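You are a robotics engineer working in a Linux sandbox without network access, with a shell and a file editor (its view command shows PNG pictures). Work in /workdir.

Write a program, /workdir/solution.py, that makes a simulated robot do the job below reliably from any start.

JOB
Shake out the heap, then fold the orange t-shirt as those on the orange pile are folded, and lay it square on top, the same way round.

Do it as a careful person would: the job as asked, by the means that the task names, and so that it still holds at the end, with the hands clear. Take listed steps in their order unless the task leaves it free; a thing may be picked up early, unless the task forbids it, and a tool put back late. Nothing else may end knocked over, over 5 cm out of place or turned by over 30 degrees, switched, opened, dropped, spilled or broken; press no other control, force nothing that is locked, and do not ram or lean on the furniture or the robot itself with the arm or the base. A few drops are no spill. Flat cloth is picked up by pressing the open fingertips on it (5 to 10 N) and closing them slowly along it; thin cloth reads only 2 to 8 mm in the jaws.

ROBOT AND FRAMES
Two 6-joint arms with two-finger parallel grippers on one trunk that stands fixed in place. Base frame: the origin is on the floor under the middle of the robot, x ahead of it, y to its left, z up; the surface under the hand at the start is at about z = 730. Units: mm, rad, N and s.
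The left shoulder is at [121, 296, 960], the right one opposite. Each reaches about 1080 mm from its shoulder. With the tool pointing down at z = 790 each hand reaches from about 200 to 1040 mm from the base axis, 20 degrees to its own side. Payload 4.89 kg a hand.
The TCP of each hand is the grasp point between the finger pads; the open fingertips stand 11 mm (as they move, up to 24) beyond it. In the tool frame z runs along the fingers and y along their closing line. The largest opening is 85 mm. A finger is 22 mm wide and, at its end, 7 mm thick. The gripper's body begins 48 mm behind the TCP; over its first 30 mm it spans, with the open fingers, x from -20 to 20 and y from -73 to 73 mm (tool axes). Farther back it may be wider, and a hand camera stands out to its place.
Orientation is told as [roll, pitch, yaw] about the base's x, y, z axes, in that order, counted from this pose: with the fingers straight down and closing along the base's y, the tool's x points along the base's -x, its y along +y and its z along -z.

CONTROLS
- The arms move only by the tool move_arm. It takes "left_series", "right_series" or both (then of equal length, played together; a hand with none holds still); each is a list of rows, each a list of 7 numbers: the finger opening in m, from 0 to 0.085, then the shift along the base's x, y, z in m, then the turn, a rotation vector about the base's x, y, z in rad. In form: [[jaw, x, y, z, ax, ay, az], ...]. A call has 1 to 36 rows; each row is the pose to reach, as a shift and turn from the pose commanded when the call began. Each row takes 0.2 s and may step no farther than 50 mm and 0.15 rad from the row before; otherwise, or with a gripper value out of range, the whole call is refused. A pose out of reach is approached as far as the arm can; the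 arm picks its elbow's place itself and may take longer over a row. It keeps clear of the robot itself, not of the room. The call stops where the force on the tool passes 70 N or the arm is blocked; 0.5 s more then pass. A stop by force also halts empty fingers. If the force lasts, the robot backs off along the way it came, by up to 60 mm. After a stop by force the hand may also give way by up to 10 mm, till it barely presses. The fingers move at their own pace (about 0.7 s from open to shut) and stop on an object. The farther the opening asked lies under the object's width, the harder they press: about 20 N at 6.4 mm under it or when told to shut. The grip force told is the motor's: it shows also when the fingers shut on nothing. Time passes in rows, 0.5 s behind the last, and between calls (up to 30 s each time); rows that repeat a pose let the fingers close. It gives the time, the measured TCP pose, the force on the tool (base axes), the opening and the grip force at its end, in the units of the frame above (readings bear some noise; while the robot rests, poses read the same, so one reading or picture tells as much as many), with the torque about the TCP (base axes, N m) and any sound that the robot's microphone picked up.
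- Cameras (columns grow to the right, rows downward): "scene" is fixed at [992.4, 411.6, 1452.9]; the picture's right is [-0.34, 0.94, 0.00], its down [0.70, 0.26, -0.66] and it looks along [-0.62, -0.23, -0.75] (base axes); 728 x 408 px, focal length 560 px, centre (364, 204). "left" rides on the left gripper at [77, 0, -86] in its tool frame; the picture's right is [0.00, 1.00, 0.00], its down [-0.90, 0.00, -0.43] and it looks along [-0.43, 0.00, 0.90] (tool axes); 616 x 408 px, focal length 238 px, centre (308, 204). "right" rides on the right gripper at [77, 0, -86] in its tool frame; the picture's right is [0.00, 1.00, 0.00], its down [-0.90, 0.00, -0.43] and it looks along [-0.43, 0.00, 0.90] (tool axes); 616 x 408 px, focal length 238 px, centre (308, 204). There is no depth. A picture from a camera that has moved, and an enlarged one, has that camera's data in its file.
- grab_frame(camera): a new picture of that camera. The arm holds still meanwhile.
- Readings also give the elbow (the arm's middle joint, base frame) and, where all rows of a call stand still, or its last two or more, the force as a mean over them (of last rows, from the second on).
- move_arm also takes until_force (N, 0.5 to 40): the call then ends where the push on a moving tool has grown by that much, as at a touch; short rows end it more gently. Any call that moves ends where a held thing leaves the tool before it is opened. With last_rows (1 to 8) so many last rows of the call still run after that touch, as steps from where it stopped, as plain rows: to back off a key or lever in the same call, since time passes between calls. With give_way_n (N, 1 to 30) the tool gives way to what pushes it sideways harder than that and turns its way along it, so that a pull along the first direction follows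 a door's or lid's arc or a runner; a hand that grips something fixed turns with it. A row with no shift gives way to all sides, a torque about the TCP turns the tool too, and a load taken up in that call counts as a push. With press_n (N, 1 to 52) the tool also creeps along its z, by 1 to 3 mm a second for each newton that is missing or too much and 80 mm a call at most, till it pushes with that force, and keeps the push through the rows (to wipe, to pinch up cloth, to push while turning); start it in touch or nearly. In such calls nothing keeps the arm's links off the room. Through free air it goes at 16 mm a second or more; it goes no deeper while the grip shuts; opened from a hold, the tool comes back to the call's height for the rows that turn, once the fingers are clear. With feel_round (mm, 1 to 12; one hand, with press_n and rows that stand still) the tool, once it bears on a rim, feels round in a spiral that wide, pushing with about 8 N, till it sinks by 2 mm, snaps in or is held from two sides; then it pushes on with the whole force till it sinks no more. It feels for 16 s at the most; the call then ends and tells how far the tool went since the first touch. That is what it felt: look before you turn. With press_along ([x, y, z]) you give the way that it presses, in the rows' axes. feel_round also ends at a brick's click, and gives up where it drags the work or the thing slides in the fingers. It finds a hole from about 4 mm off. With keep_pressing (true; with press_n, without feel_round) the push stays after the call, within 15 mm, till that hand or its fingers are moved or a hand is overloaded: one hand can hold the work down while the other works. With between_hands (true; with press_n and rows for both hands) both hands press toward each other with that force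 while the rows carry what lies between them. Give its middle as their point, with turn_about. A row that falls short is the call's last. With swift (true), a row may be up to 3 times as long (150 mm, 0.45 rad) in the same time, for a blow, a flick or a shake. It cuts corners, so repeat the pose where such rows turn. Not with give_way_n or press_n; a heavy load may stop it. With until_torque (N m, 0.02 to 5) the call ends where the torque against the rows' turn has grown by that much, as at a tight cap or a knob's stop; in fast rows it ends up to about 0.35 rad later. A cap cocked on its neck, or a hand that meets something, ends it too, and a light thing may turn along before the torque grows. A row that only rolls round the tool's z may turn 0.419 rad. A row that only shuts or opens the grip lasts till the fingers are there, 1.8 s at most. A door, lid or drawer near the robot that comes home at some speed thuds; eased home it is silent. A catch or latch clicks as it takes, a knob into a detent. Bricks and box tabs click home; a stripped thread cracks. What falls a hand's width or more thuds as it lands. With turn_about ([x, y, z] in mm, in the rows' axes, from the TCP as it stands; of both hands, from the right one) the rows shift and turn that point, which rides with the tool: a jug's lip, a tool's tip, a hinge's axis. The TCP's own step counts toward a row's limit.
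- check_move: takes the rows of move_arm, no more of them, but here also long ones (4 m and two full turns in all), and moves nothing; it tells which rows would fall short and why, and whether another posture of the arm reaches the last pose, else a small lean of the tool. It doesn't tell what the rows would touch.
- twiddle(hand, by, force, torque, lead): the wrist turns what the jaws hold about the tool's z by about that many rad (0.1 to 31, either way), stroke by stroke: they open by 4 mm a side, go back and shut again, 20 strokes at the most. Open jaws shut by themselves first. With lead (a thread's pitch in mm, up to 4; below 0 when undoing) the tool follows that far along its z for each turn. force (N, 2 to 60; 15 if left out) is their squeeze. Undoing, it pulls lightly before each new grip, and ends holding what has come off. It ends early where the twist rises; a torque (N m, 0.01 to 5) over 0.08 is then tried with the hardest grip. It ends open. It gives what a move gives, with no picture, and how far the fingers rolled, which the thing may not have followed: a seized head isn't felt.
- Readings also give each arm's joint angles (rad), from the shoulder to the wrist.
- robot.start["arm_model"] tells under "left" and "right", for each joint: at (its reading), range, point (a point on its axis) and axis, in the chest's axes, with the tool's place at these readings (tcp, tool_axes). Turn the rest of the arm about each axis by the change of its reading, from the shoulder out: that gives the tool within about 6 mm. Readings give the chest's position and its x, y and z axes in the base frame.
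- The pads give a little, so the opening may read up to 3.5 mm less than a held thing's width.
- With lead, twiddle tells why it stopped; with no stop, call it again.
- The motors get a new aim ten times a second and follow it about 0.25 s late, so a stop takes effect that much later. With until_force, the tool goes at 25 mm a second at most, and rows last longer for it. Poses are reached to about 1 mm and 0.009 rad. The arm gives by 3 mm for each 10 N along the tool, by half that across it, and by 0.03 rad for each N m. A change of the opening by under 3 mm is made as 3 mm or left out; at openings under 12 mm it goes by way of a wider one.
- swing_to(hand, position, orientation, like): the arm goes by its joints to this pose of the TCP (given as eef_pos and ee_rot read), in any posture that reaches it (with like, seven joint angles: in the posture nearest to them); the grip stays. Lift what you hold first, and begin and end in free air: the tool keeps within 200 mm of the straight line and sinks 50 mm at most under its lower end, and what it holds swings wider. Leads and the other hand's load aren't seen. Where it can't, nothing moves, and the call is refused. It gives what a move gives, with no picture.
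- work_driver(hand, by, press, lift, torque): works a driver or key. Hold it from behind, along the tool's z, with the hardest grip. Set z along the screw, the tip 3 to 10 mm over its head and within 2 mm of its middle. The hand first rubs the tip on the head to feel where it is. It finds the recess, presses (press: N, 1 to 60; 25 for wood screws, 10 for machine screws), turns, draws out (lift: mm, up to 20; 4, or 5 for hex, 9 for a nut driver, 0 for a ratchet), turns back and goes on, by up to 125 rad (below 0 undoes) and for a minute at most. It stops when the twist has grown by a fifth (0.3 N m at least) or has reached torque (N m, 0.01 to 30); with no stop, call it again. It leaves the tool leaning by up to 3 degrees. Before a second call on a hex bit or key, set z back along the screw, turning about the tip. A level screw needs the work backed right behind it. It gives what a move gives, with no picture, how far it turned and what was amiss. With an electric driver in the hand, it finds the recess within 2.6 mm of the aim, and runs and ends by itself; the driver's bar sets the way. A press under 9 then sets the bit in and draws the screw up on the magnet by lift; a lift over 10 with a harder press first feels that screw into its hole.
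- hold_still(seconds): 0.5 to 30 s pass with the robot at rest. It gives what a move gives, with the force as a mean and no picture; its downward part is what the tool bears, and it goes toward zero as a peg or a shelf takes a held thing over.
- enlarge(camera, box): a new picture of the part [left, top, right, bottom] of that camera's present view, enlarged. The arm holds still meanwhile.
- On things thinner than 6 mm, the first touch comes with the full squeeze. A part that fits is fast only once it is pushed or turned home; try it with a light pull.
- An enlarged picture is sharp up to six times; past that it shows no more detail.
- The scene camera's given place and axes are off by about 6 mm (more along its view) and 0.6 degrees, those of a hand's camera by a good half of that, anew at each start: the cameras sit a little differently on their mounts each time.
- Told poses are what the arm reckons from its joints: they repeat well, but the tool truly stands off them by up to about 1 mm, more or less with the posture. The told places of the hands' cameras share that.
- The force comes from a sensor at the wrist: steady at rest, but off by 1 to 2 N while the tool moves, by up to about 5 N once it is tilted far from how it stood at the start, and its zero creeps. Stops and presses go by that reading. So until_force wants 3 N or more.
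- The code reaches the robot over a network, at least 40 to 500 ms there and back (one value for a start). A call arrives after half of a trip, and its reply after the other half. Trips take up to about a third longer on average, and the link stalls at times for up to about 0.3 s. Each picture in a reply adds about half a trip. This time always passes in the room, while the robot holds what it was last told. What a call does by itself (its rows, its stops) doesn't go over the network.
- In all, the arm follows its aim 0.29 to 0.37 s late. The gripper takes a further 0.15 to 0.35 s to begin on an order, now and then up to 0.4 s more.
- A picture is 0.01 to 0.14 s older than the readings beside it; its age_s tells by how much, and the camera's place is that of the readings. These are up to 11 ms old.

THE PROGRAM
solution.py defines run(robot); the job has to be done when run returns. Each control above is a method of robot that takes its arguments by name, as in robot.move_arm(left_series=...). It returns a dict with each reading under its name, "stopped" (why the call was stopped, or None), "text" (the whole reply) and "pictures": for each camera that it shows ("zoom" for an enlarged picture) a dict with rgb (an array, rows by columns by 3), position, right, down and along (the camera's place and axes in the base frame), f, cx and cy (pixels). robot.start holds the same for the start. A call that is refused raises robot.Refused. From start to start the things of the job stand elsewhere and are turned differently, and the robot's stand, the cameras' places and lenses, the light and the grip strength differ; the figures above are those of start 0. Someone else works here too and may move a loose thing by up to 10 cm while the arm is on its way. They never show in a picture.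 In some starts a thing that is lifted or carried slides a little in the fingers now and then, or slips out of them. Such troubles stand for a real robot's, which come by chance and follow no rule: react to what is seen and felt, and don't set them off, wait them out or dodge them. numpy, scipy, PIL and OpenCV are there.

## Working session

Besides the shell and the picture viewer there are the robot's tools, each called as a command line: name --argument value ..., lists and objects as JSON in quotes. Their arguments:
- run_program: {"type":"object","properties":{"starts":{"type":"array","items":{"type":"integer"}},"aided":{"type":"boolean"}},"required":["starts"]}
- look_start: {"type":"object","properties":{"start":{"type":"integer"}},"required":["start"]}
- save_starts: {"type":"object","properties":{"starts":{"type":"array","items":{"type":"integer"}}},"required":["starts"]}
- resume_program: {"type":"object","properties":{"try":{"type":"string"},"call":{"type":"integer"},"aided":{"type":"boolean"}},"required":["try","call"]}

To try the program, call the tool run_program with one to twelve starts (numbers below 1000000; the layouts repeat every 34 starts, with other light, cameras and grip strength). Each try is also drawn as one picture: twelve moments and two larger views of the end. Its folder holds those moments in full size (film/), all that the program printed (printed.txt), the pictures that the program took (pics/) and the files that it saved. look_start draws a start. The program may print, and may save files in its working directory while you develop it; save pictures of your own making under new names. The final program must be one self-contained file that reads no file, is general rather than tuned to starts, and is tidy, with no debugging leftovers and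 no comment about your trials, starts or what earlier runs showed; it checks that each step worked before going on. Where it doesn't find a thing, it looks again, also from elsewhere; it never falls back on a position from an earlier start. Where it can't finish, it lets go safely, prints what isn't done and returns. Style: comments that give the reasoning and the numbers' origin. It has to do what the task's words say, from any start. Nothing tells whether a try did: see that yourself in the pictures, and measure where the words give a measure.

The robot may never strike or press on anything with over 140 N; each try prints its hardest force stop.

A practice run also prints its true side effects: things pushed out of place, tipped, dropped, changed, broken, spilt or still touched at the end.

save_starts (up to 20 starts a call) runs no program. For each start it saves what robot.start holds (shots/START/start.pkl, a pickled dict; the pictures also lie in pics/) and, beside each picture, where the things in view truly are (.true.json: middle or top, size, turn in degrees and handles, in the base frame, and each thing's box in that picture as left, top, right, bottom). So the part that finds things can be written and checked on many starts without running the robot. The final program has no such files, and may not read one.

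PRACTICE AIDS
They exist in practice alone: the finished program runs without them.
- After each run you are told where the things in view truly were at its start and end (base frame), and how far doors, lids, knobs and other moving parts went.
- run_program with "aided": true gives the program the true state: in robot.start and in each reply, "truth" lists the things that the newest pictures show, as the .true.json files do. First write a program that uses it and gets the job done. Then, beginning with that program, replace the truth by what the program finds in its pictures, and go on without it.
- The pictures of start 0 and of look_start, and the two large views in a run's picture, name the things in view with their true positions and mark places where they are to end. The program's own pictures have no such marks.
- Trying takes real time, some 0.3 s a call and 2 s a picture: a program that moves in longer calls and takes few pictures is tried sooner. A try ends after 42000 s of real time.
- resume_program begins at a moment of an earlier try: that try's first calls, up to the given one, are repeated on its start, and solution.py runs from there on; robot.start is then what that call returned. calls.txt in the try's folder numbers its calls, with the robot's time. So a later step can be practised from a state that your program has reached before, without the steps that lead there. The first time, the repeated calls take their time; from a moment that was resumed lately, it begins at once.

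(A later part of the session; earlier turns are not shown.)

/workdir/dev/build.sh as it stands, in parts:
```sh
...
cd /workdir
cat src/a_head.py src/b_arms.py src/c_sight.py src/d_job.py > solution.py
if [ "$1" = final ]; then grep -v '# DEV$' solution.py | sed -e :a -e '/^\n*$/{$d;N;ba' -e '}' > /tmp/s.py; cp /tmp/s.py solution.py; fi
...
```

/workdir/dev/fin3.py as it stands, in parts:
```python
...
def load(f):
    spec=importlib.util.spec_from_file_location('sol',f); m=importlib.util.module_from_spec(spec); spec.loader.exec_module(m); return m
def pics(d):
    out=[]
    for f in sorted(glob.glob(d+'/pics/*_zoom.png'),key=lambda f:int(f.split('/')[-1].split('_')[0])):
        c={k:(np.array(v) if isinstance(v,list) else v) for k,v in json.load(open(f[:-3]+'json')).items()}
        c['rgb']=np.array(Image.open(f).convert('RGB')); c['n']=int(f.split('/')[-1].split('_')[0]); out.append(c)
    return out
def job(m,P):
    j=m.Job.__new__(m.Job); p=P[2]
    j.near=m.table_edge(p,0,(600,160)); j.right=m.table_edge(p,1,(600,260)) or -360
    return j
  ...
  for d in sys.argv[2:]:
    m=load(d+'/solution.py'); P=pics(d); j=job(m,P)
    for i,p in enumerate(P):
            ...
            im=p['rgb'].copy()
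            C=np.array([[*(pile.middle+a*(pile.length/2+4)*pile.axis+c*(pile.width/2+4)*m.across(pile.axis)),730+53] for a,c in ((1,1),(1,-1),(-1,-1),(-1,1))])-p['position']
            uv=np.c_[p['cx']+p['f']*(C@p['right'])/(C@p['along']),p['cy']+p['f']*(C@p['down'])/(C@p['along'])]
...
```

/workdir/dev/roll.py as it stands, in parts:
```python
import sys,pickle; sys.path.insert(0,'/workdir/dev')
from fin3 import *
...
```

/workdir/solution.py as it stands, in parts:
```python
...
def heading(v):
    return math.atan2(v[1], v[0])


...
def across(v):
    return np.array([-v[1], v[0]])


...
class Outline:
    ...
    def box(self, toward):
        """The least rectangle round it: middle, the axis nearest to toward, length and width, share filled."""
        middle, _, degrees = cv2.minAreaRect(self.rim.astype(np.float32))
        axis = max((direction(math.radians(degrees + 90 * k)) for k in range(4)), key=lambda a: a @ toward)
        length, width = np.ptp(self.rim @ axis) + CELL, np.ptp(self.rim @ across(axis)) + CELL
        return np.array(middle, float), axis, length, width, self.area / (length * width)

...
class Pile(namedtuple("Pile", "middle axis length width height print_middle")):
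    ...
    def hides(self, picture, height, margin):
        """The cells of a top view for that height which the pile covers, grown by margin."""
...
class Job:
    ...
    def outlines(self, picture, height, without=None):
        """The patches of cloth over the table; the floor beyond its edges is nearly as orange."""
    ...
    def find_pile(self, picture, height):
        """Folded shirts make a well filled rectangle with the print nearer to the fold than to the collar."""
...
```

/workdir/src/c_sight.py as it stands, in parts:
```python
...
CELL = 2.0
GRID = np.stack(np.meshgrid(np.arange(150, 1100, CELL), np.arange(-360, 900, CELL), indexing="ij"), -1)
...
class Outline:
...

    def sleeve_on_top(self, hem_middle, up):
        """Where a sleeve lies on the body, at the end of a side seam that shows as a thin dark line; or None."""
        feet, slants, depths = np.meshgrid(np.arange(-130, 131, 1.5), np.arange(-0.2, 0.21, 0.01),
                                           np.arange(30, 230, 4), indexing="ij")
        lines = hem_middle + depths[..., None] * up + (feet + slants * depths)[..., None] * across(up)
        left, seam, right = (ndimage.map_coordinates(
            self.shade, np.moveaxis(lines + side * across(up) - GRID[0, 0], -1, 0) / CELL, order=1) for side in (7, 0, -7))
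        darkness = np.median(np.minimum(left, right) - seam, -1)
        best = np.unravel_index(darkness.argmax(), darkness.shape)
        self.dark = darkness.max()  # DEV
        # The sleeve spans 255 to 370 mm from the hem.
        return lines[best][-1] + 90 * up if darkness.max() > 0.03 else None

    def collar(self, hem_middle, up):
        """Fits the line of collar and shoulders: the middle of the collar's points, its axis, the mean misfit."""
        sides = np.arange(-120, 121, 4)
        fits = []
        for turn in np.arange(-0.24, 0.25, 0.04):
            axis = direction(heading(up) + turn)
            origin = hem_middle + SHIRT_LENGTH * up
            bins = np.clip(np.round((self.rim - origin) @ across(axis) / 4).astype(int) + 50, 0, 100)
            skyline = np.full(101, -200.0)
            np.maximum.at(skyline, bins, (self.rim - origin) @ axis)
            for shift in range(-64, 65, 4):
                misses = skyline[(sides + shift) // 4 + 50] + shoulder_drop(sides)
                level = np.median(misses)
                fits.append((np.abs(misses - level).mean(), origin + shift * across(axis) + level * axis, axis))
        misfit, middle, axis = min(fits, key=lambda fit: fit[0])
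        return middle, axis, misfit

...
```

View /workdir/view/a.png

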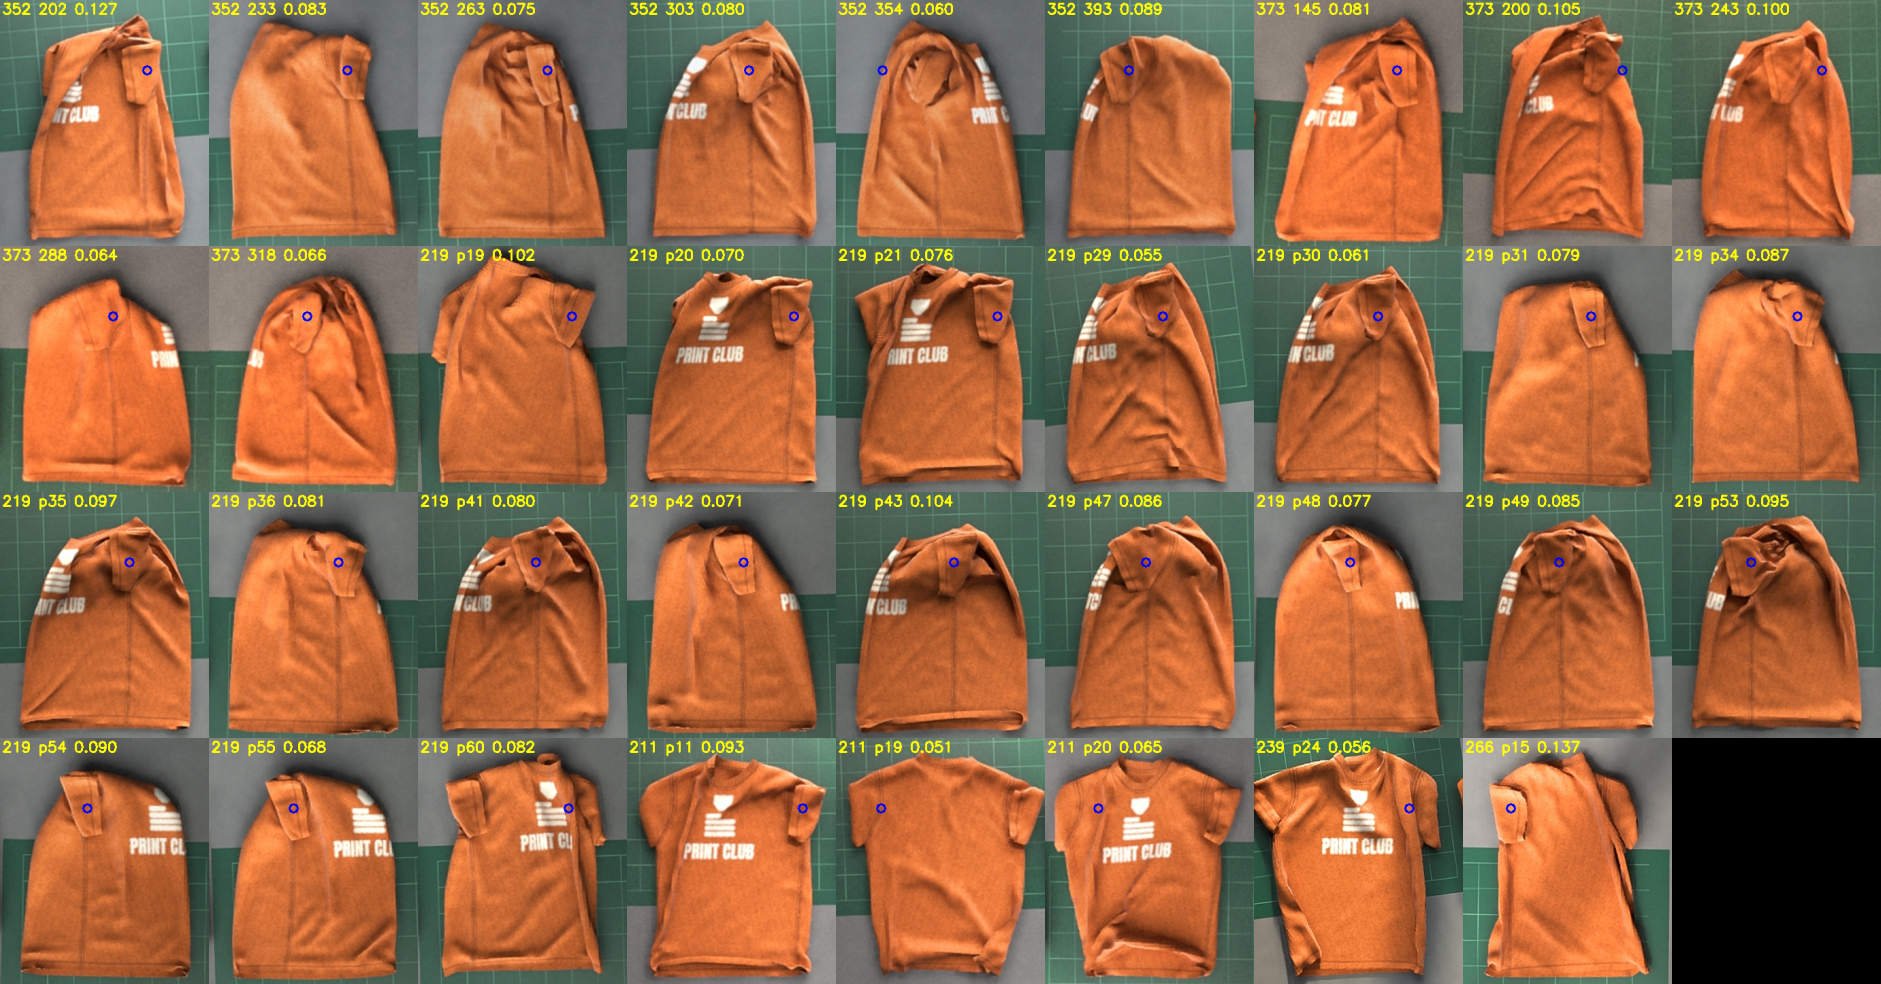

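```bash
cd /workdir && cat > dev/reg.py <<'E'
import sys; sys.path.insert(0,'/workdir/dev')
from fin3 import *
tiles=[]
for d in sys.argv[1:]:
    m=load(d+'/solution.py'); P=pics(d); j=job(m,P)
    for i,p in enumerate(P):
        if i>5 and p['f']>500 and P[i-1]['f']<500 and P[i-2]['f']>500:
            pile=j.find_pile(P[i-2],41)
            if pile is None: continue
            s=j.outlines(p,53)[0]; fr=np.array([pile.axis,m.across(pile.axis)]); rim=(s.rim-pile.middle)@fr.T
            oh=np.array([rim.max(0),-rim.min(0)])-np.array([pile.length,pile.width])/2
            sh=fr@(s.print.mean(0)-pile.print_middle)
            q=P[i-1]; pk=j.outlines(q,14,pile.hides(q,14,6))[0]; mid,up,L,W,f=pk.box(m.LEFT)
            q2=P[i-3]; st=j.outlines(q2,5,pile.hides(q2,5,6))[0]; _,_,L2,W2,_=st.box(m.LEFT)
            print(d[9:],p['n'],'strip %.0f x %.0f pack %.0f x %.0f fill %.3f'%(L2,W2,L,W,f),'axis %.0f'%math.degrees(m.heading(pile.axis)),'far %.0f near %.0f'%(oh[0,0],oh[1,0]),'shift %.0f %.0f'%tuple(sh))
            a,b=np.meshgrid(np.arange(135,-135,-1.15),np.arange(115,-115,-1.15),indexing='ij')
            G=mid+a[...,None]*up+b[...,None]*m.across(up)
            rays=np.dstack([G,np.full(a.shape,744.)])-q['position']; sc=q['f']/(rays@q['along'])
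            im=cv2.remap(q['rgb'],(q['cx']-.5+sc*(rays@q['right'])).astype(np.float32),(q['cy']-.5+sc*(rays@q['down'])).astype(np.float32),cv2.INTER_CUBIC)
            cv2.putText(im,d[-3:]+' %d sh %.0f'%(p['n'],sh[0]),(3,13),0,0.5,(255,255,0),1); tiles.append(im)
while len(tiles)%8: tiles.append(np.zeros_like(tiles[0]))
cv2.imwrite('view/b.png',np.vstack([np.hstack(tiles[k:k+8]) for k in range(0,len(tiles),8)])[...,::-1])
E
python3 dev/reg.py runs/024_start*
```

```text
start341 188 strip 452 x 168 pack 238 x 166 fill 0.878 axis 5 far -1 near -3 shift 21 -8
start344 103 strip 445 x 169 pack 223 x 166 fill 0.922 axis 22 far 2 near 4 shift 10 -1
start346 103 strip 443 x 169 pack 215 x 172 fill 0.935 axis -11 far 5 near 6 shift 10 5
start348 103 strip 444 x 165 pack 226 x 166 fill 0.897 axis 7 far -3 near 4 shift 8 3
start351 103 strip 449 x 167 pack 223 x 170 fill 0.914 axis 23 far 10 near -4 shift 17 2
start352 104 strip 444 x 166 pack 218 x 172 fill 0.929 axis 19 far -2 near 4 shift 10 9
start357 104 strip 449 x 171 pack 226 x 174 fill 0.902 axis 20 far -4 near 5 shift 5 9
start359 104 strip 444 x 168 pack 214 x 170 fill 0.925 axis -23 far 8 near 8 shift 23 7
start359 187 strip 449 x 170 pack 227 x 173 fill 0.891 axis -23 far -4 near 16 shift 14 -1
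start359 265 strip 445 x 167 pack 222 x 170 fill 0.918 axis -23 far 7 near 6 shift 14 15
start361 102 strip 452 x 168 pack 229 x 165 fill 0.886 axis -4 far -3 near 4 shift 11 9
start365 111 strip 446 x 169 pack 224 x 170 fill 0.927 axis -14 far -3 near 20 shift -8 -6
start368 102 strip 448 x 172 pack 221 x 171 fill 0.946 axis 25 far 18 near -4 shift 25 1
start373 104 strip 455 x 172 pack 222 x 184 fill 0.890 axis -3 far 12 near -2 shift 24 -2
start373 402 strip 453 x 175 pack 232 x 178 fill 0.892 axis -3 far -3 near 0 shift 9 12
```

View /workdir/view/b.png

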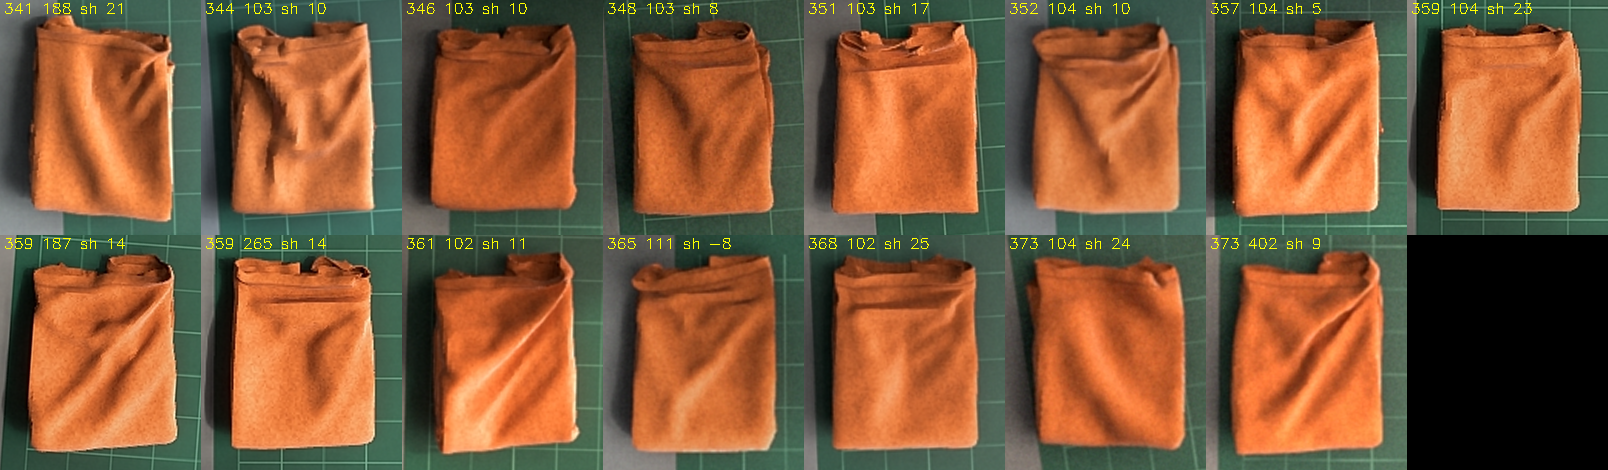

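```bash
cd /workdir && python3 - <<'E'
p='src/c_sight.py'; s=open(p).read()
a=s.index("    def sleeve_on_top"); b=s.index("    def collar(self")
s=s[:a]+'''    def sleeve_on_top(self, hem_middle, up):
        """Where a sleeve lies on the body: at the end of a side seam, which shows as a thin dark line; or None."""
        feet, slants, depths = np.meshgrid(np.arange(-130, 131, 1.5), np.arange(-0.2, 0.21, 0.01),
                                           np.arange(30, 230, 4), indexing="ij")
        lines = hem_middle + depths[..., None] * up + (feet + slants * depths)[..., None] * across(up)

        def shade(points):
            return ndimage.map_coordinates(self.shade, np.moveaxis(points - GRID[0, 0], -1, 0) / CELL, order=1)

        contrast = np.minimum(shade(lines + 6 * across(up)), shade(lines - 6 * across(up))) - shade(lines)
        sleeves = lines[:, :, -1] + 90 * up  # a sleeve spans 255 to 370 mm from the hem
        on_body = np.minimum(shade(sleeves + 12 * across(up)), shade(sleeves - 12 * across(up))) > 1
        # A seam is about 6 % darker than the cloth all along; a wrinkle's shadow is so only in parts.
        darkness = np.percentile(contrast, 20, axis=-1) * on_body
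        self.dark = darkness.max()  # DEV
        return sleeves.reshape(-1, 2)[darkness.argmax()] if darkness.max() > 0.015 else None

'''+s[b:]
open(p,'w').write(s)
E
bash dev/build.sh && python3 dev/roll.py
```

```text
1144 solution.py
35
```

View /workdir/view/a.png

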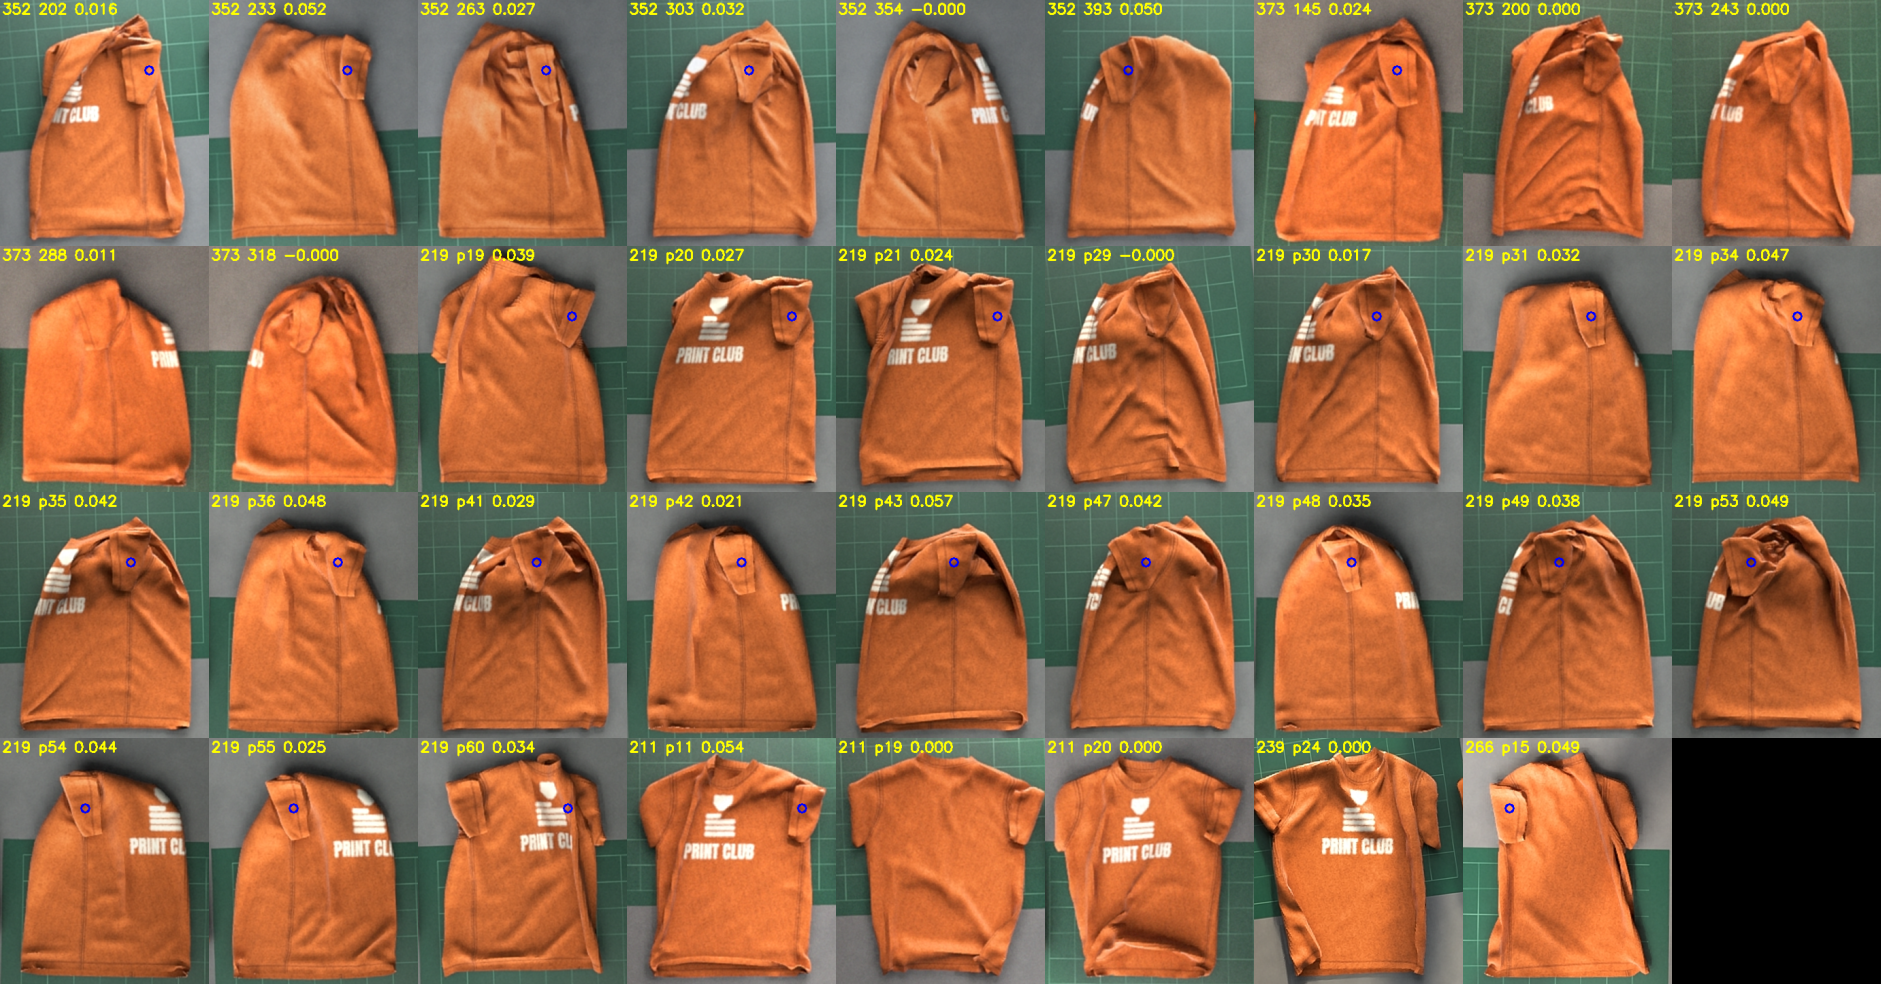

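```bash
cd /workdir; cat src/d_job.py
```

```text
# ---------------------------------------------------------------- the job

# Where a hand is out of the other's way; the right one is also out of the view.
PARKED = {"left": Pose(above((420, 640), 350), tool(0.0), 40), "right": Pose(above((350, -320), 250), tool(0.5), 40)}
MODES = {}  # DEV


class Job:
    def __init__(self, robot):
        self.robot = robot
        self.hands = Hands(robot)
        self.camera_error = np.zeros(2)
        self.near = self.right = None  # the table's edges
        self.pile = None
        self.wall = None  # the y at which other things begin, left of the pile
        self.over_pile = False  # the shirt has been carried there
        self.shots = 0  # DEV
        self.mode, self.forced = MODES.get(tuple(round(v) for v in robot.start["right_eef_pos"])), False  # DEV
  # DEV
    def force(self, mode):  # DEV
        if mode == self.mode:  # DEV
            self.forced = True  # DEV
            raise Setback("FORCED " + mode)  # DEV

    # ------------------------------------------------------------ looking

    def picture(self, xy, box, yaw=math.pi / 2, height=640):
        """An enlarged picture, straight down from the left hand's camera at that place."""
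        rot = tool(yaw, -CAMERA_TILT)
        tip = above(xy, height) - rot.apply([-77, 0, 86 + TIP])
        self.hands.move(*self.hands.way_to({"left": Pose(tip, rot, 85), "right": PARKED["right"]}))
        reply = self.robot.enlarge(camera="left", box=box)
        picture = reply["pictures"]["zoom"]
        picture = dict(picture, position=np.array(picture["position"]) - [*self.camera_error, 0])
        self.hands.calls += 1  # DEV
        self.shots += 1  # DEV
        pickle.dump(dict(picture, truth=reply.get("truth")), open("p%02d.pkl" % self.shots, "wb"))  # DEV
        log("picture", self.shots, [(x["own_corners"], x["neck"], x["lies_open"], x["top_z"]) for x in (reply.get("truth") or []) if x["name"] == "orange t-shirt"])  # DEV
        return picture

    def outlines(self, picture, height, without=None):
        """The patches of cloth over the table; the floor beyond its edges is nearly as orange."""
        rgb = colours(picture, height)
        eye, rise = picture["position"][:2], picture["position"][2] - TABLE_Z
        ground = eye + (GRID - eye) * rise / (rise - height)
        mask = is_orange(*rgb) & (ground[..., 0] > self.near + 2) & (ground[..., 1] > self.right + 2)
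        if without is not None:
            mask &= ~without
        return [Outline(patch, rgb) for patch in patches(mask)]

    def align_camera(self):
        """The camera sits a little off on its mount. Turned half round, it errs by as much the other way."""
        place = np.array([460.0, 380.0])  # near the shoulder, where the hand can turn at that height
        cell = np.round((place - GRID[0, 0]) / CELL).astype(int)
        window = np.s_[cell[0] - 56:cell[0] + 200, cell[1] - 50:cell[1] + 50]  # what the fingers hide in neither view
        turned, usual = (np.log(colours(self.picture(place, WIDE_BOX, yaw), 0)[1][window] + 10)
                         for yaw in (-math.pi / 2, math.pi / 2))
        shift, match = cv2.phaseCorrelate(turned, usual, cv2.createHanningWindow(usual.shape[::-1], cv2.CV_64F))
        if match > 0.1 and math.hypot(*shift) * CELL < 50:
            self.camera_error = np.array(shift[::-1]) * CELL / 2
        log("camera error", self.camera_error, 100 * match)  # DEV

    def survey(self):
        self.align_camera()
        for y in (260, 60, 460, 160):
            picture = self.picture((600, y), WIDE_BOX)
            self.near = self.near or table_edge(picture, 0, (600, y - 100))
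            self.right = table_edge(picture, 1, (600, y)) or GRID[0, 0, 1]
            found = self.near and self.find_pile(picture, 40)
            self.pile = found and self.measure_pile(found)
            if self.pile:
                break
        else:
            raise Setback("the pile of folded shirts was not found")
        self.feel_pile()
        log("survey", self.near, self.right, self.pile, self.pile.left_edge())  # DEV

    def find_pile(self, picture, height):
        """Folded shirts make a well filled rectangle with the print nearer to the fold than to the collar."""
        for outline in self.outlines(picture, height):
            if outline.face_up:
                print_middle = outline.print.mean(0)
                middle, axis, length, width, filled = outline.box(unit(outline.points.mean(0) - print_middle))
                log("pile?", middle, axis, length, width, 100 * filled, print_middle, len(outline.print) * 4)  # DEV
                if filled > 0.82 and 200 < length < 270 and 160 < width < 230:
                    return Pile(middle, axis, length, width, height, print_middle)
        return None

    def measure_pile(self, guess):
        return self.find_pile(self.pile_picture(guess), guess.height)

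    def pile_picture(self, pile):
        return self.picture(pile.middle, CLOSE_BOX, height=540)

    def feel_pile(self):
        """The pile's height, by a touch: there is no depth in the pictures."""
        start = Pose(above(self.pile.middle, 125), tool(math.pi / 2), 0)
        self.hands.move(*self.hands.way_to({"left": start}))
        self.hands.move({"left": Pose(above(self.pile.middle, 10))}, pace=12, until_force=3.5)
        height = self.hands.pose["left"].tip[2] - TABLE_Z
        self.hands.move({"left": start._replace(jaw=40)})
        self.pile = self.pile._replace(height=height)

    def look(self, height=5.0):
        """The shirt's outline in the lane left of the pile, true for an edge at that height."""
        for shift in (0, -200, 220):
            picture = self.picture((self.near + 330, self.pile.left_edge() + 385 + shift), WIDE_BOX)
            if self.pile_has_moved(picture):
                self.pile = self.measure_pile(self.pile) or self.pile
                picture = self.picture((self.near + 330, self.pile.left_edge() + 385 + shift), WIDE_BOX)
            self.wall = self.wall or self.find_wall(picture)
            found = self.outlines(picture, height, self.pile.hides(picture, height, 6))
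            if found and found[0].area > 6000:
                log("look: area", found[0].area, "print", len(found[0].print) * 4, "wall", self.wall)  # DEV
                return found[0]
        raise Setback("the shirt was not found on the table")

    def pile_has_moved(self, picture):
        """Whether anything but plain cloth shows where the pile's top was, outside its print."""
        rgb = colours(picture, self.pile.height)
        plain = self.pile._replace(height=0).hides(picture, 0, -14) & (distance(GRID, self.pile.print_middle) > 75)
        return (plain & (rgb.sum(0) > 0) & ~is_orange(*rgb)).sum() * CELL ** 2 > 1200

    def find_wall(self, picture):
        """Where the lane ends on the left: at what is much darker than the table, or blue."""
        r, g, b = rgb = colours(picture, 0)
        edge = self.pile.left_edge()
        searched = (abs(GRID[..., 0] - picture["position"][0]) < 250) & (GRID[..., 1] > edge + 400) & (rgb.sum(0) > 0)
        grey = np.median(rgb.max(0)[searched])
        thing = searched & ((rgb.max(0) < 0.3 * grey) & ~is_orange(r, g, b) | (b > 1.5 * r) & (b > 1.2 * g))
        return GRID[ndimage.binary_opening(thing, iterations=4)][:, 1].min(initial=edge + 520)

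    # ------------------------------------------------------------ shaking out

    def shake_out(self, last):
        """Goes on till the shirt lies flat with the print up; gives the spots and grips for its first fold.

        last tells how it lies: in a "heap", "folded", or laid by "one" hand, by its "top", by "two" or by the "hem".
        """
        streak = 0  # lays by two hands since it last hung from one
        for _ in range(20):
            shirt = self.look()
            hem = last in ("two", "hem") and shirt.hem()
            flat = hem and shirt.laid_flat(*hem)
            try:
                crease = flat and shirt.face_up and self.find_crease(shirt, hem[0], *flat)
                if crease:
                    return crease
                if hem:
                    last = self.lay_with_hem_in_sight(shirt, *hem, last, flat, streak)
                else:
                    last = self.lay_in_search_of_hem(shirt, last, streak)
            except Setback as setback:
                print("While shaking out:", setback)
                log("SETBACK", setback)  # DEV
                last = "one" if self.put_down() else "heap"
            streak = streak + 1 if last in ("two", "hem") else 0
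        raise Setback("the shirt could not be laid flat")

    def lay_in_search_of_hem(self, shirt, last, streak):
        tips = self.two_corners(shirt, last, streak)
        if tips is not None and self.lay_by_corners(shirt, tips):
            return "two"
        if last == "folded":
            # Its collar lies to the left. At the other end, the folds would pass for the hem's corners.
            self.lay_by_one(shirt, self.pile.middle)
            return "top"
        self.lay_by_one(shirt, self.one_hand_way()[1] if last in ("one", "top") else shirt.points.mean(0))
        return "one"

    def lay_with_hem_in_sight(self, shirt, corners, up, last, flat, streak):
        if streak < 8:
            # Laid by its sleeves, the shirt has its shoulders hanging over the print: no telling which side is up.
            if (flat or last == "two") and self.lay_by_hem(corners, up, last == "hem" and not shirt.face_up):
                return "hem"
            # The body is a tube. Pinched beside its seams, it stays rolled round till it hangs from its top again.
            sleeves = [shirt.extreme(side * across(up) + 0.4 * up) for side in (1, -1)]
            depth = (np.mean(sleeves, 0) - np.mean(corners, 0)) @ up
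            if distance(*sleeves) > SHIRT_WIDTH + 20 and self.lay_by_corners(shirt, sleeves, depth + 10):
                return "two"
        self.lay_by_one(shirt, np.mean(corners, 0))
        return "top"

    @staticmethod
    def two_corners(shirt, last, streak):
        """The two corners to take next, or None."""
        if last == "one":
            # Only corners are more than 440 mm apart: both sleeves, or a sleeve and the far hem corner.
            tips = shirt.ends()
            return tips if distance(*tips) > 440 else None
        if last != "two" or streak > 2:
            return None
        # Laid by a sleeve and a hem corner, the other sleeve lies farthest, on the side of that hem corner.
        held = [shirt.extreme(side * LEFT - 0.6 * AHEAD) for side in (1, -1)]
        offsets = shirt.rim - np.mean(held, 0)
        far = shirt.rim[np.argmax(offsets[:, 0] + 0.25 * abs(offsets[:, 1]))]
        other = max(held, key=lambda tip: distance(tip, far))
        return [far, other] if shirt.is_corner(far) and distance(far, other) > 290 else None

    def lay_by_one(self, shirt, point):
        """Lifts the shirt by the tip that lies farthest from point, shakes it and lays it out long."""
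        rim = shirt.rim[distance(shirt.rim, point).argsort()[::-1]]
        while len(rim):
            outward = shirt.outward(rim[0])
            spots = {"left": self.pile.beside(rim[0] - 10 * outward)}
            grips = choose_grips(spots, {"left": heading(outward)})
            if grips:
                log("ONE", spots)  # DEV
                self.hands.pinch(spots, grips)
                return self.lay_long("left")
            rim = rim[distance(rim, rim[0]) > 60]
        raise Setback("the shirt lies out of reach")

    def one_hand_way(self):
        """A diagonal of the lane: from before the pile's left edge to where only the left hand reaches."""
        start = np.array([max(self.near + 90, 330), self.pile.left_edge() + 20])
        return start, start + (390, 380)

    def lay_long(self, hand):
        start, end = self.one_hand_way()
        if hand == "right":
            end = start + (470, 100)
        now = self.hands.pose[hand]
        arm = Arm(hand, now.tip, now.rot)
        yaw = min((heading(end - start) + side * math.pi / 2 for side in (-1, 1)),
                  key=lambda option: abs(arm.heading + arm.roll - option))

        def at(height):
            return {hand: Pose(above(start, height), tool(yaw))}

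        # 620 mm lifts the longest diagonal (510) clear of the table, and of the pile.
        half = self.hands.way_to(at(620))[-2][hand]
        self.hands.carry({hand: Pose(now.tip + 60 * UP), "pace": 35},
                         {hand: half._replace(tip=above(half.tip, 420))}, at(620),
                         *shakes(at, 620, 130, 2), {}, at(525), {hand: Pose(above(end, 14)), "pace": 70}, pace=90)
        self.hands.let_go()

    def take_two(self, spots, closings, jaw=40.0):
        """Pinches both spots, the left hand the one more to the left; gives their Span, or None if out of reach."""
        order = sorted(range(2), key=lambda k: 0.3 * spots[k][0] - spots[k][1])
        for order in (order, order[::-1]):
            places = {hand: self.pile.beside(spots[k]) for hand, k in zip(HANDS, order)}
            turn = wrap(math.pi / 2 - heading(places["left"] - places["right"]))
            headings = {hand: closings[k] for hand, k in zip(HANDS, order)}
            # Where a lay ends near the robot, the left arm heads up to 1.65 rad, and its wrist must not run out.
            grips = abs(turn) < 2.0 and choose_grips(places, headings, turn, least_yaw=-1.2)
            if grips:
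                self.hands.pinch(places, grips, jaw)
                return Span(self.hands, grips)
        return None

    def draw_down(self, span, end, way, hang, drag, shake_steps=()):
        """Lays what hangs from the span, moving along way (+-AHEAD); the part that lies is dragged smooth."""
        start = end - way * (hang + drag)
        lean = -0.45 * way  # the fingers trail, so that the pinched edge falls forward
        self.hands.carry(*shake_steps, span.at(start, hang + 40), {}, {}, pace=85)
        self.hands.carry(span.at(start + 10 * way, hang), span.at(end - (0.6 * drag + 25) * way, 45, lean=lean),
                         dict(span.at(end, 13, lean=lean), pace=30), pace=55)
        self.hands.let_go(way)

    def lay_by_corners(self, shirt, tips, hang=0.0):
        """Hangs the shirt between two tips, drawn taut, shakes it and lays it down toward the robot."""
        outwards = [shirt.outward(tip) for tip in tips]
        log("TWO", tips[0], tips[1])  # DEV
        span = self.take_two([tip - 10 * out for tip, out in zip(tips, outwards)], [heading(out) for out in outwards])
        if span is None:
            return False
        hang = max(hang, 335)  # from the line of the sleeve tips down to the hem
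        middle = np.array([640.0, self.pile.left_edge() + 225])
        span.gap -= 15
        self.hands.carry(*span.hoist(middle, hang + 50, 150), {}, pace=90)
        left, right = (self.hands.pose[hand].tip for hand in HANDS)
        self.hands.carry({"right": Pose(right - [0, max(560 - span.gap, 10), 0])}, pace=10, until_force=3.5)
< truncated lines 275-339 >
...   # At the hem, front and back are not sewn together and may end 10 mm apart: the pinch has to take both.
        spots = {"left": shirt.edge_at(collar + half * side, axis) - 13 * axis,
                 "right": shirt.edge_at((inner + outer) / 2 + half * along, -up) + 22 * up}
        turn = wrap(math.pi / 2 - heading(spots["left"] - spots["right"]))
        grips = abs(axis[0]) > 0.8 and choose_grips(spots, {"left": heading(side), "right": heading(along)}, turn, 0.4)
        return (spots, grips, axis) if grips else None

    def fold_first_side(self, spots, grips, axis):
        """Lifts the shirt along that line and lays it on its face, collar to the left; gives the way it was drawn."""
        log("CREASE", spots, grips)  # DEV
        self.hands.pinch(spots, grips, 40)
        span = Span(self.hands, grips)
        span.gap += 8  # a slack line would hang in swags, which lie down as pleats
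        way = AHEAD if axis[0] < 0 else -AHEAD  # where the print faces after the turn
        edge = self.pile.left_edge()
        # The hem needs a finger's room beside the pile, and the left hand 30 mm beside what ends the lane.
        hem_hand = edge + np.clip(self.wall - edge - 416, 34, 54)
        # Drawn away from the robot, it must start at x = 270 or more: nearer, the left elbow crowds the right wrist.
        end = np.array([np.clip(self.near + 405, 660, 700) if way[0] > 0 else 460, hem_hand + span.gap / 2])
        hang = SLEEVE_REACH + self.fold_width() / 2
        middle = np.array([np.clip(end[0] - way[0] * hang, 430, 660), end[1]])
        self.draw_down(span, end, way, hang - 5, 70, span.hoist(middle, hang + 70, 150) + shakes(
            lambda height: span.at(middle, height), hang + 70, 70, 1))
        return way

    def fold_second_side(self, way):
        """Folds the free side over by its sleeve and its hem corner, until nothing lies outside the fold line."""
        for attempt in range(3):
            shirt = self.look()
            ys = np.arange(shirt.rim[:, 1].min() + 50, shirt.rim[:, 1].max() - 60, 10)
            crease = np.array([shirt.edge_at(np.array([0.0, y]), way) for y in ys])
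            if len(crease) < 25 or shirt.face_up:
                raise Setback("the shirt does not lie flat on its face")
            line = np.polyfit(ys, crease[:, 0], 1)
            up = unit([line[0], 1])
            free = across(up) * way[0]
            origin = np.array([np.polyval(line, ys[0]), ys[0]])
            along, side = (shirt.rim - origin) @ up, (shirt.rim - origin) @ free
            length, along = np.ptp(along), along - along.min()
            fold = self.fold_width()
            log("side: length", length, "crease", side.min(), np.std(crease[:, 0] - np.polyval(line, ys)), "out hem", (side - fold)[along < 120].max(), "out sleeve", (side - fold)[along > 200].max())  # DEV
            if side.min() < -15 or length < SHIRT_LENGTH - 12:
                raise Setback("the first fold is not straight")
            if side[along < 120].max() > (SHIRT_WIDTH + fold) / 2 + 30:
                raise Setback("front and back have come apart at the hem")
            spots, ends = {}, {}
            for hand, part, lead, inset in (("right", along < 120, -1.0, 9 * up - 6 * free),
                                            ("left", along > 200, 0.0, -12 * up - 12 * free)):
                if (side - fold)[part].max() > 16:
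                    k = np.argmax(np.where(part & (side - fold > 12), side + lead * along, -np.inf))
                    spots[hand] = shirt.edge_at(shirt.rim[k] + inset, free) - 9 * free
                    ends[hand] = spots[hand] - 2 * free * max((spots[hand] - origin) @ free - fold - 4, 12)
            if not spots:
                return shirt
            grips = attempt < 2 and choose_grips(spots, dict.fromkeys(spots, heading(free)))
            if not grips:
                break
            log("SIDE", spots, ends)  # DEV
            self.hands.pinch(spots, grips, 36)
            self.hands.carry(*self.arch(spots, ends, 12, 0.42), {}, pace=32)
            self.hands.let_go(0.5 * -free)
        raise Setback("the second side stays unfolded")

    @staticmethod
    def arch(starts, ends, landing, rise):
        """Steps of a fold. Under a roof of up to 45 degrees the cloth hangs plumb and doesn't pull on what lies."""
        return [{hand: Pose(above(start + share * (ends[hand] - start),
                                  4 + share * (landing - 4) + lift * rise * distance(start, ends[hand])))
                 for hand, start in starts.items()}
                for share, lift in ((0.1, 0.3), (0.4, 0.93), (0.6, 0.93), (0.9, 0.3), (1, 0))]

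    @staticmethod
    def end_spots(shirt, middle, up, depth, inset):
        """Spots at both corners of the end that up points away from, the far one first."""
        along, side = (shirt.points - middle) @ up, (shirt.points - middle) @ across(up)
        sides = np.percentile(side[abs(along - along.min() - 30) < 18], (1, 99)) + (inset, -inset)
        return [shirt.edge_at(middle + offset * across(up), -up) + depth * up for offset in sides]

    def fold_in_half(self, strip):
        """Folds the hem up to the collar."""
        middle, up, length, width, filled = strip.box(LEFT)
        spots = dict(zip(HANDS, self.end_spots(strip, middle, up, 12, 15)))
        # Rolled, the outer finger reaches the table beside the strip and takes its lowest layer too. It leans
        # toward the pile then, as far as leaves 20 mm for the finger between the hem and the pile's top edge.
        room = min(self.pile.gap_to(spot - 12 * up) for spot in spots.values())
        scoop = np.clip((room - 20) / self.pile.height, 0, 0.2)
        grips = choose_grips(spots, dict.fromkeys(HANDS, heading(up)), slew=0.4, scoop=scoop)
        log("HALF", length, width, filled, "room", room, spots, grips)  # DEV
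        if not grips:
            raise Setback("the hem lies out of reach")
        self.hands.pinch(spots, grips, 40, 10)
        self.force("hem")  # DEV
        # The inner finger takes the cloth 32 mm from the hem and draws the strip back by 20 mm. The pack
        # is made 20 mm shorter than the pile: it gains as much as its fold rounds out and when it is lifted.
        travel = 2 * (length - 32 - (self.pile.length - 20))
        starts = {hand: self.hands.pose[hand].tip[:2] for hand in HANDS}
        # Where the right hand would not reach the collar, the strip is first drawn toward it.
        pull = 0
        while pull < 300 and distance(starts["right"] + (travel - pull) * up, BASE["right"][:2]) >= 1030:
            pull += 10
        steps = self.arch({hand: start - pull * up for hand, start in starts.items()},
                          {hand: start + (travel - pull) * up for hand, start in starts.items()}, 24, 0.42)
        if pull:
            # Dragged from 160 mm up, the strip doesn't rub on the pile; its sag (a catenary) takes up 76 mm.
            steps[:1] = [{hand: Pose(above(start + shift * up, height)) for hand, start in starts.items()}
                         for shift, height in ((max(18 - pull, 0), 60), (76 - pull, 160))]
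        steps[0] = {hand: pose._replace(rot=tool(*grips[hand][:2])) for hand, pose in steps[0].items()}  # unrolled
        log("travel", travel, "pull", pull)  # DEV
        self.hands.carry(*steps, {}, pace=38)
        self.hands.let_go(0.5 * up)

    # ------------------------------------------------------------ stacking

    def stack(self):
        """Lifts the pack by both corners of its fold and draws it onto the pile from the collar's end."""
        self.pile = self.measure_pile(self.pile) or self.pile
        pack = self.look(14)
        pile = self.pile
        middle, up, length, width, filled = pack.box(LEFT)
        log("PACK", length, width, filled)  # DEV
        if abs(length - pile.length) > 24 or width > pile.width + 14 or filled < 0.85:
            raise Setback("the pack is not square")
        # The pinch must take all eight layers, to hold the flaps in. So the hands are rolled: one finger
        # stands on the table outside the fold, the other on the pack, 18 mm higher.
        spots = self.end_spots(pack, middle, up, 12, 23)
        turn = wrap(heading(pile.axis) - heading(-up))
        spots = dict(zip(HANDS, spots if turn > 0 else spots[::-1]))
        grips = choose_grips(spots, dict.fromkeys(HANDS, heading(up)), turn, 0.2, scoop=0.35)
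        if not grips:
            raise Setback("the pack lies out of reach")
        log("pack spots", spots, grips)  # DEV
        self.hands.pinch(spots, grips, 52, 12)
        self.over_pile = True
        span = Span(self.hands, grips)
        span.gap += 5
        angle = heading(across(pile.axis) * np.sign(pile.axis[0]))
        hang = length + 14

        def at(along, height):
            return span.at(pile.middle + along * pile.axis, pile.height + height, angle, 0.4 * pile.axis)

        # The collar first hangs behind the pile's edge and is drawn up over it, so that it can't curl under.
        beyond, end = pile.length / 2 + 30, 32 - pile.length / 2
        steps = span.hoist(pile.middle + beyond * pile.axis, pile.height + hang + 35, hang + 25, angle)
        self.hands.carry(*steps[:-1], at(beyond, hang + 35), {}, {}, pace=40)
        pickle.dump(self.robot.grab_frame(camera="scene")["pictures"]["scene"], open("hang%02d.pkl" % self.shots, "wb"))  # DEV
        self.hands.calls += 1  # DEV
        self.hands.carry(at(beyond, hang - 18), at(beyond - 50, hang - 25), at(end + 70, 110), at(end + 20, 35),
                         dict(at(end, 16), pace=15), {}, pace=30)
        self.hands.let_go(-pile.axis, 44, 16)  # the fold swells to 30 mm, and the fingers must not drag it

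    def pat_down(self):
        """Two light touches with the open hand settle the loose collar end; 4 N leave no dent."""
        pile = self.pile

        def at(along, height):
            tip = above(pile.middle + along * pile.axis, pile.height + height)
            return {"left": Pose(tip, tool(heading(pile.axis)), 80)}

        with suppress(Setback):  # what counts is the picture that follows
            self.hands.move(*self.hands.way_to({**at(50, 90), "right": PARKED["right"]}), at(50, 42))
            for along, onward in ((50, [at(50, 42), at(15, 42)]), (15, [at(15, 60)])):
                self.hands.move(at(along, -8), pace=8, until_force=4)
                self.hands.move(*onward)

    def check_stack(self):
        """Raises Setback unless the shirt keeps within the pile's outline, its print where the pile's was."""
        pile = self.pile
        found = self.outlines(self.pile_picture(pile), pile.height + 12)
        if not found or not found[0].face_up:
            raise Setback("no print shows on the pile")
        shirt, frame = found[0], np.array([pile.axis, across(pile.axis)])
        rim = (shirt.rim - pile.middle) @ frame.T
        overhang = np.array([rim.max(0), -rim.min(0)]) - np.array([pile.length, pile.width]) / 2
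        shift = frame @ (shirt.print.mean(0) - pile.print_middle)
        sides = rim[abs(rim[:, 0]) < pile.length / 2 - 30, 1]
        bulge = max((side.max() - np.median(side) for side in (sides[sides > 0], -sides[sides < 0]) if len(side)),
                    default=math.inf)
        log("FINAL overhang far, left, near, right", overhang.ravel(), "print shift", shift, "bulge", bulge, len(found[0].print) * 4)  # DEV
        self.views()  # DEV
        # The job allows 25 mm in size and edges and 15 mm for what sticks out. The pile's outline lacks 4 mm all
        # round (its lower edges) and hides as much of a flap; a new pack's round fold shifts the print by 12 mm.
        if overhang.sum(0).max() > 27 or overhang.max() > 22 or abs(shift - (12, 0)).max() > 25 or bulge > 11:
            raise Setback("the shirt does not lie square on the pile")

    def views(self):  # DEV
        views = [self.robot.grab_frame(camera="scene")["pictures"]["scene"]["rgb"]]  # DEV
        self.hands.calls += 1  # DEV
        for yaw, xy in ((-math.pi / 2 + 0.1, (30, 270)), (math.pi, (290, 0))):  # DEV
            try:  # DEV
                rot = tool(yaw + math.pi, 0.25) if False else tool(math.atan2(-xy[1], -xy[0]) + math.pi, 0.0)  # DEV
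                rot = tool(math.atan2(-xy[1], -xy[0]), 0.2)  # DEV
                tip = above(self.pile.middle + xy, 330) - rot.apply([-77, 0, 86 + TIP])  # DEV
                if Arm("left", tip, rot).room > 0 and abs(Arm("left", tip, rot).roll) < 2.9:  # DEV
                    self.hands.move(*self.hands.way_to({"left": Pose(tip, rot, 85)}))  # DEV
                    views.append(self.robot.enlarge(camera="left", box=[158, 60, 458, 259])["pictures"]["zoom"]["rgb"])  # DEV
                    self.hands.calls += 1  # DEV
            except Setback:  # DEV
                pass  # DEV
        pickle.dump(views, open("views%02d.pkl" % self.shots, "wb"))  # DEV
  # DEV
    def start_over(self):
        """Brings the shirt of a spoilt fold back to the lane, from the hands or from the pile."""
        laid_out = self.put_down()
        if self.over_pile and not laid_out:
            spots = {"left": self.pile.middle - 50 * self.pile.axis}
            try:
                self.hands.pinch(spots, choose_grips(spots, {"left": 0.0}), 40, self.pile.height + 20)
                self.lay_long("left")
                laid_out = True
            except Setback:
                laid_out = self.put_down()
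        self.over_pile = False
        return "one" if laid_out else "folded"

    def do(self, rounds):
        self.survey()
        last = "heap"
        for rounds_left in reversed(range(rounds)):
            try:
                crease = self.shake_out(last)
                if self.forced:  # DEV
                    return print("RECOVERED from", self.mode)  # DEV
                way = self.fold_first_side(*crease)
                strip = self.fold_second_side(way)
                self.force("strip")  # DEV
                self.fold_in_half(strip)
                self.force("pack")  # DEV
                self.stack()
                self.pat_down()
                self.check_stack()
                self.force("stack")  # DEV
                return
            except Setback as setback:
                log("ROUND", setback)  # DEV
                if not rounds_left:
                    raise
                print("Starting over:", setback)
                last = self.start_over()


def run(robot):
    job = Job(robot)
    try:
        job.do(rounds=4)
        print("Done: the shirt lies folded on the pile.")
    except (Setback, robot.Refused) as setback:
        log("SETBACK", traceback.format_exc())  # DEV
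        with suppress(robot.Refused):
            job.put_down()
        print("Not done: the shirt is not folded neatly on the pile, because", setback)
    except Exception:  # DEV
        log(traceback.format_exc())  # DEV
```

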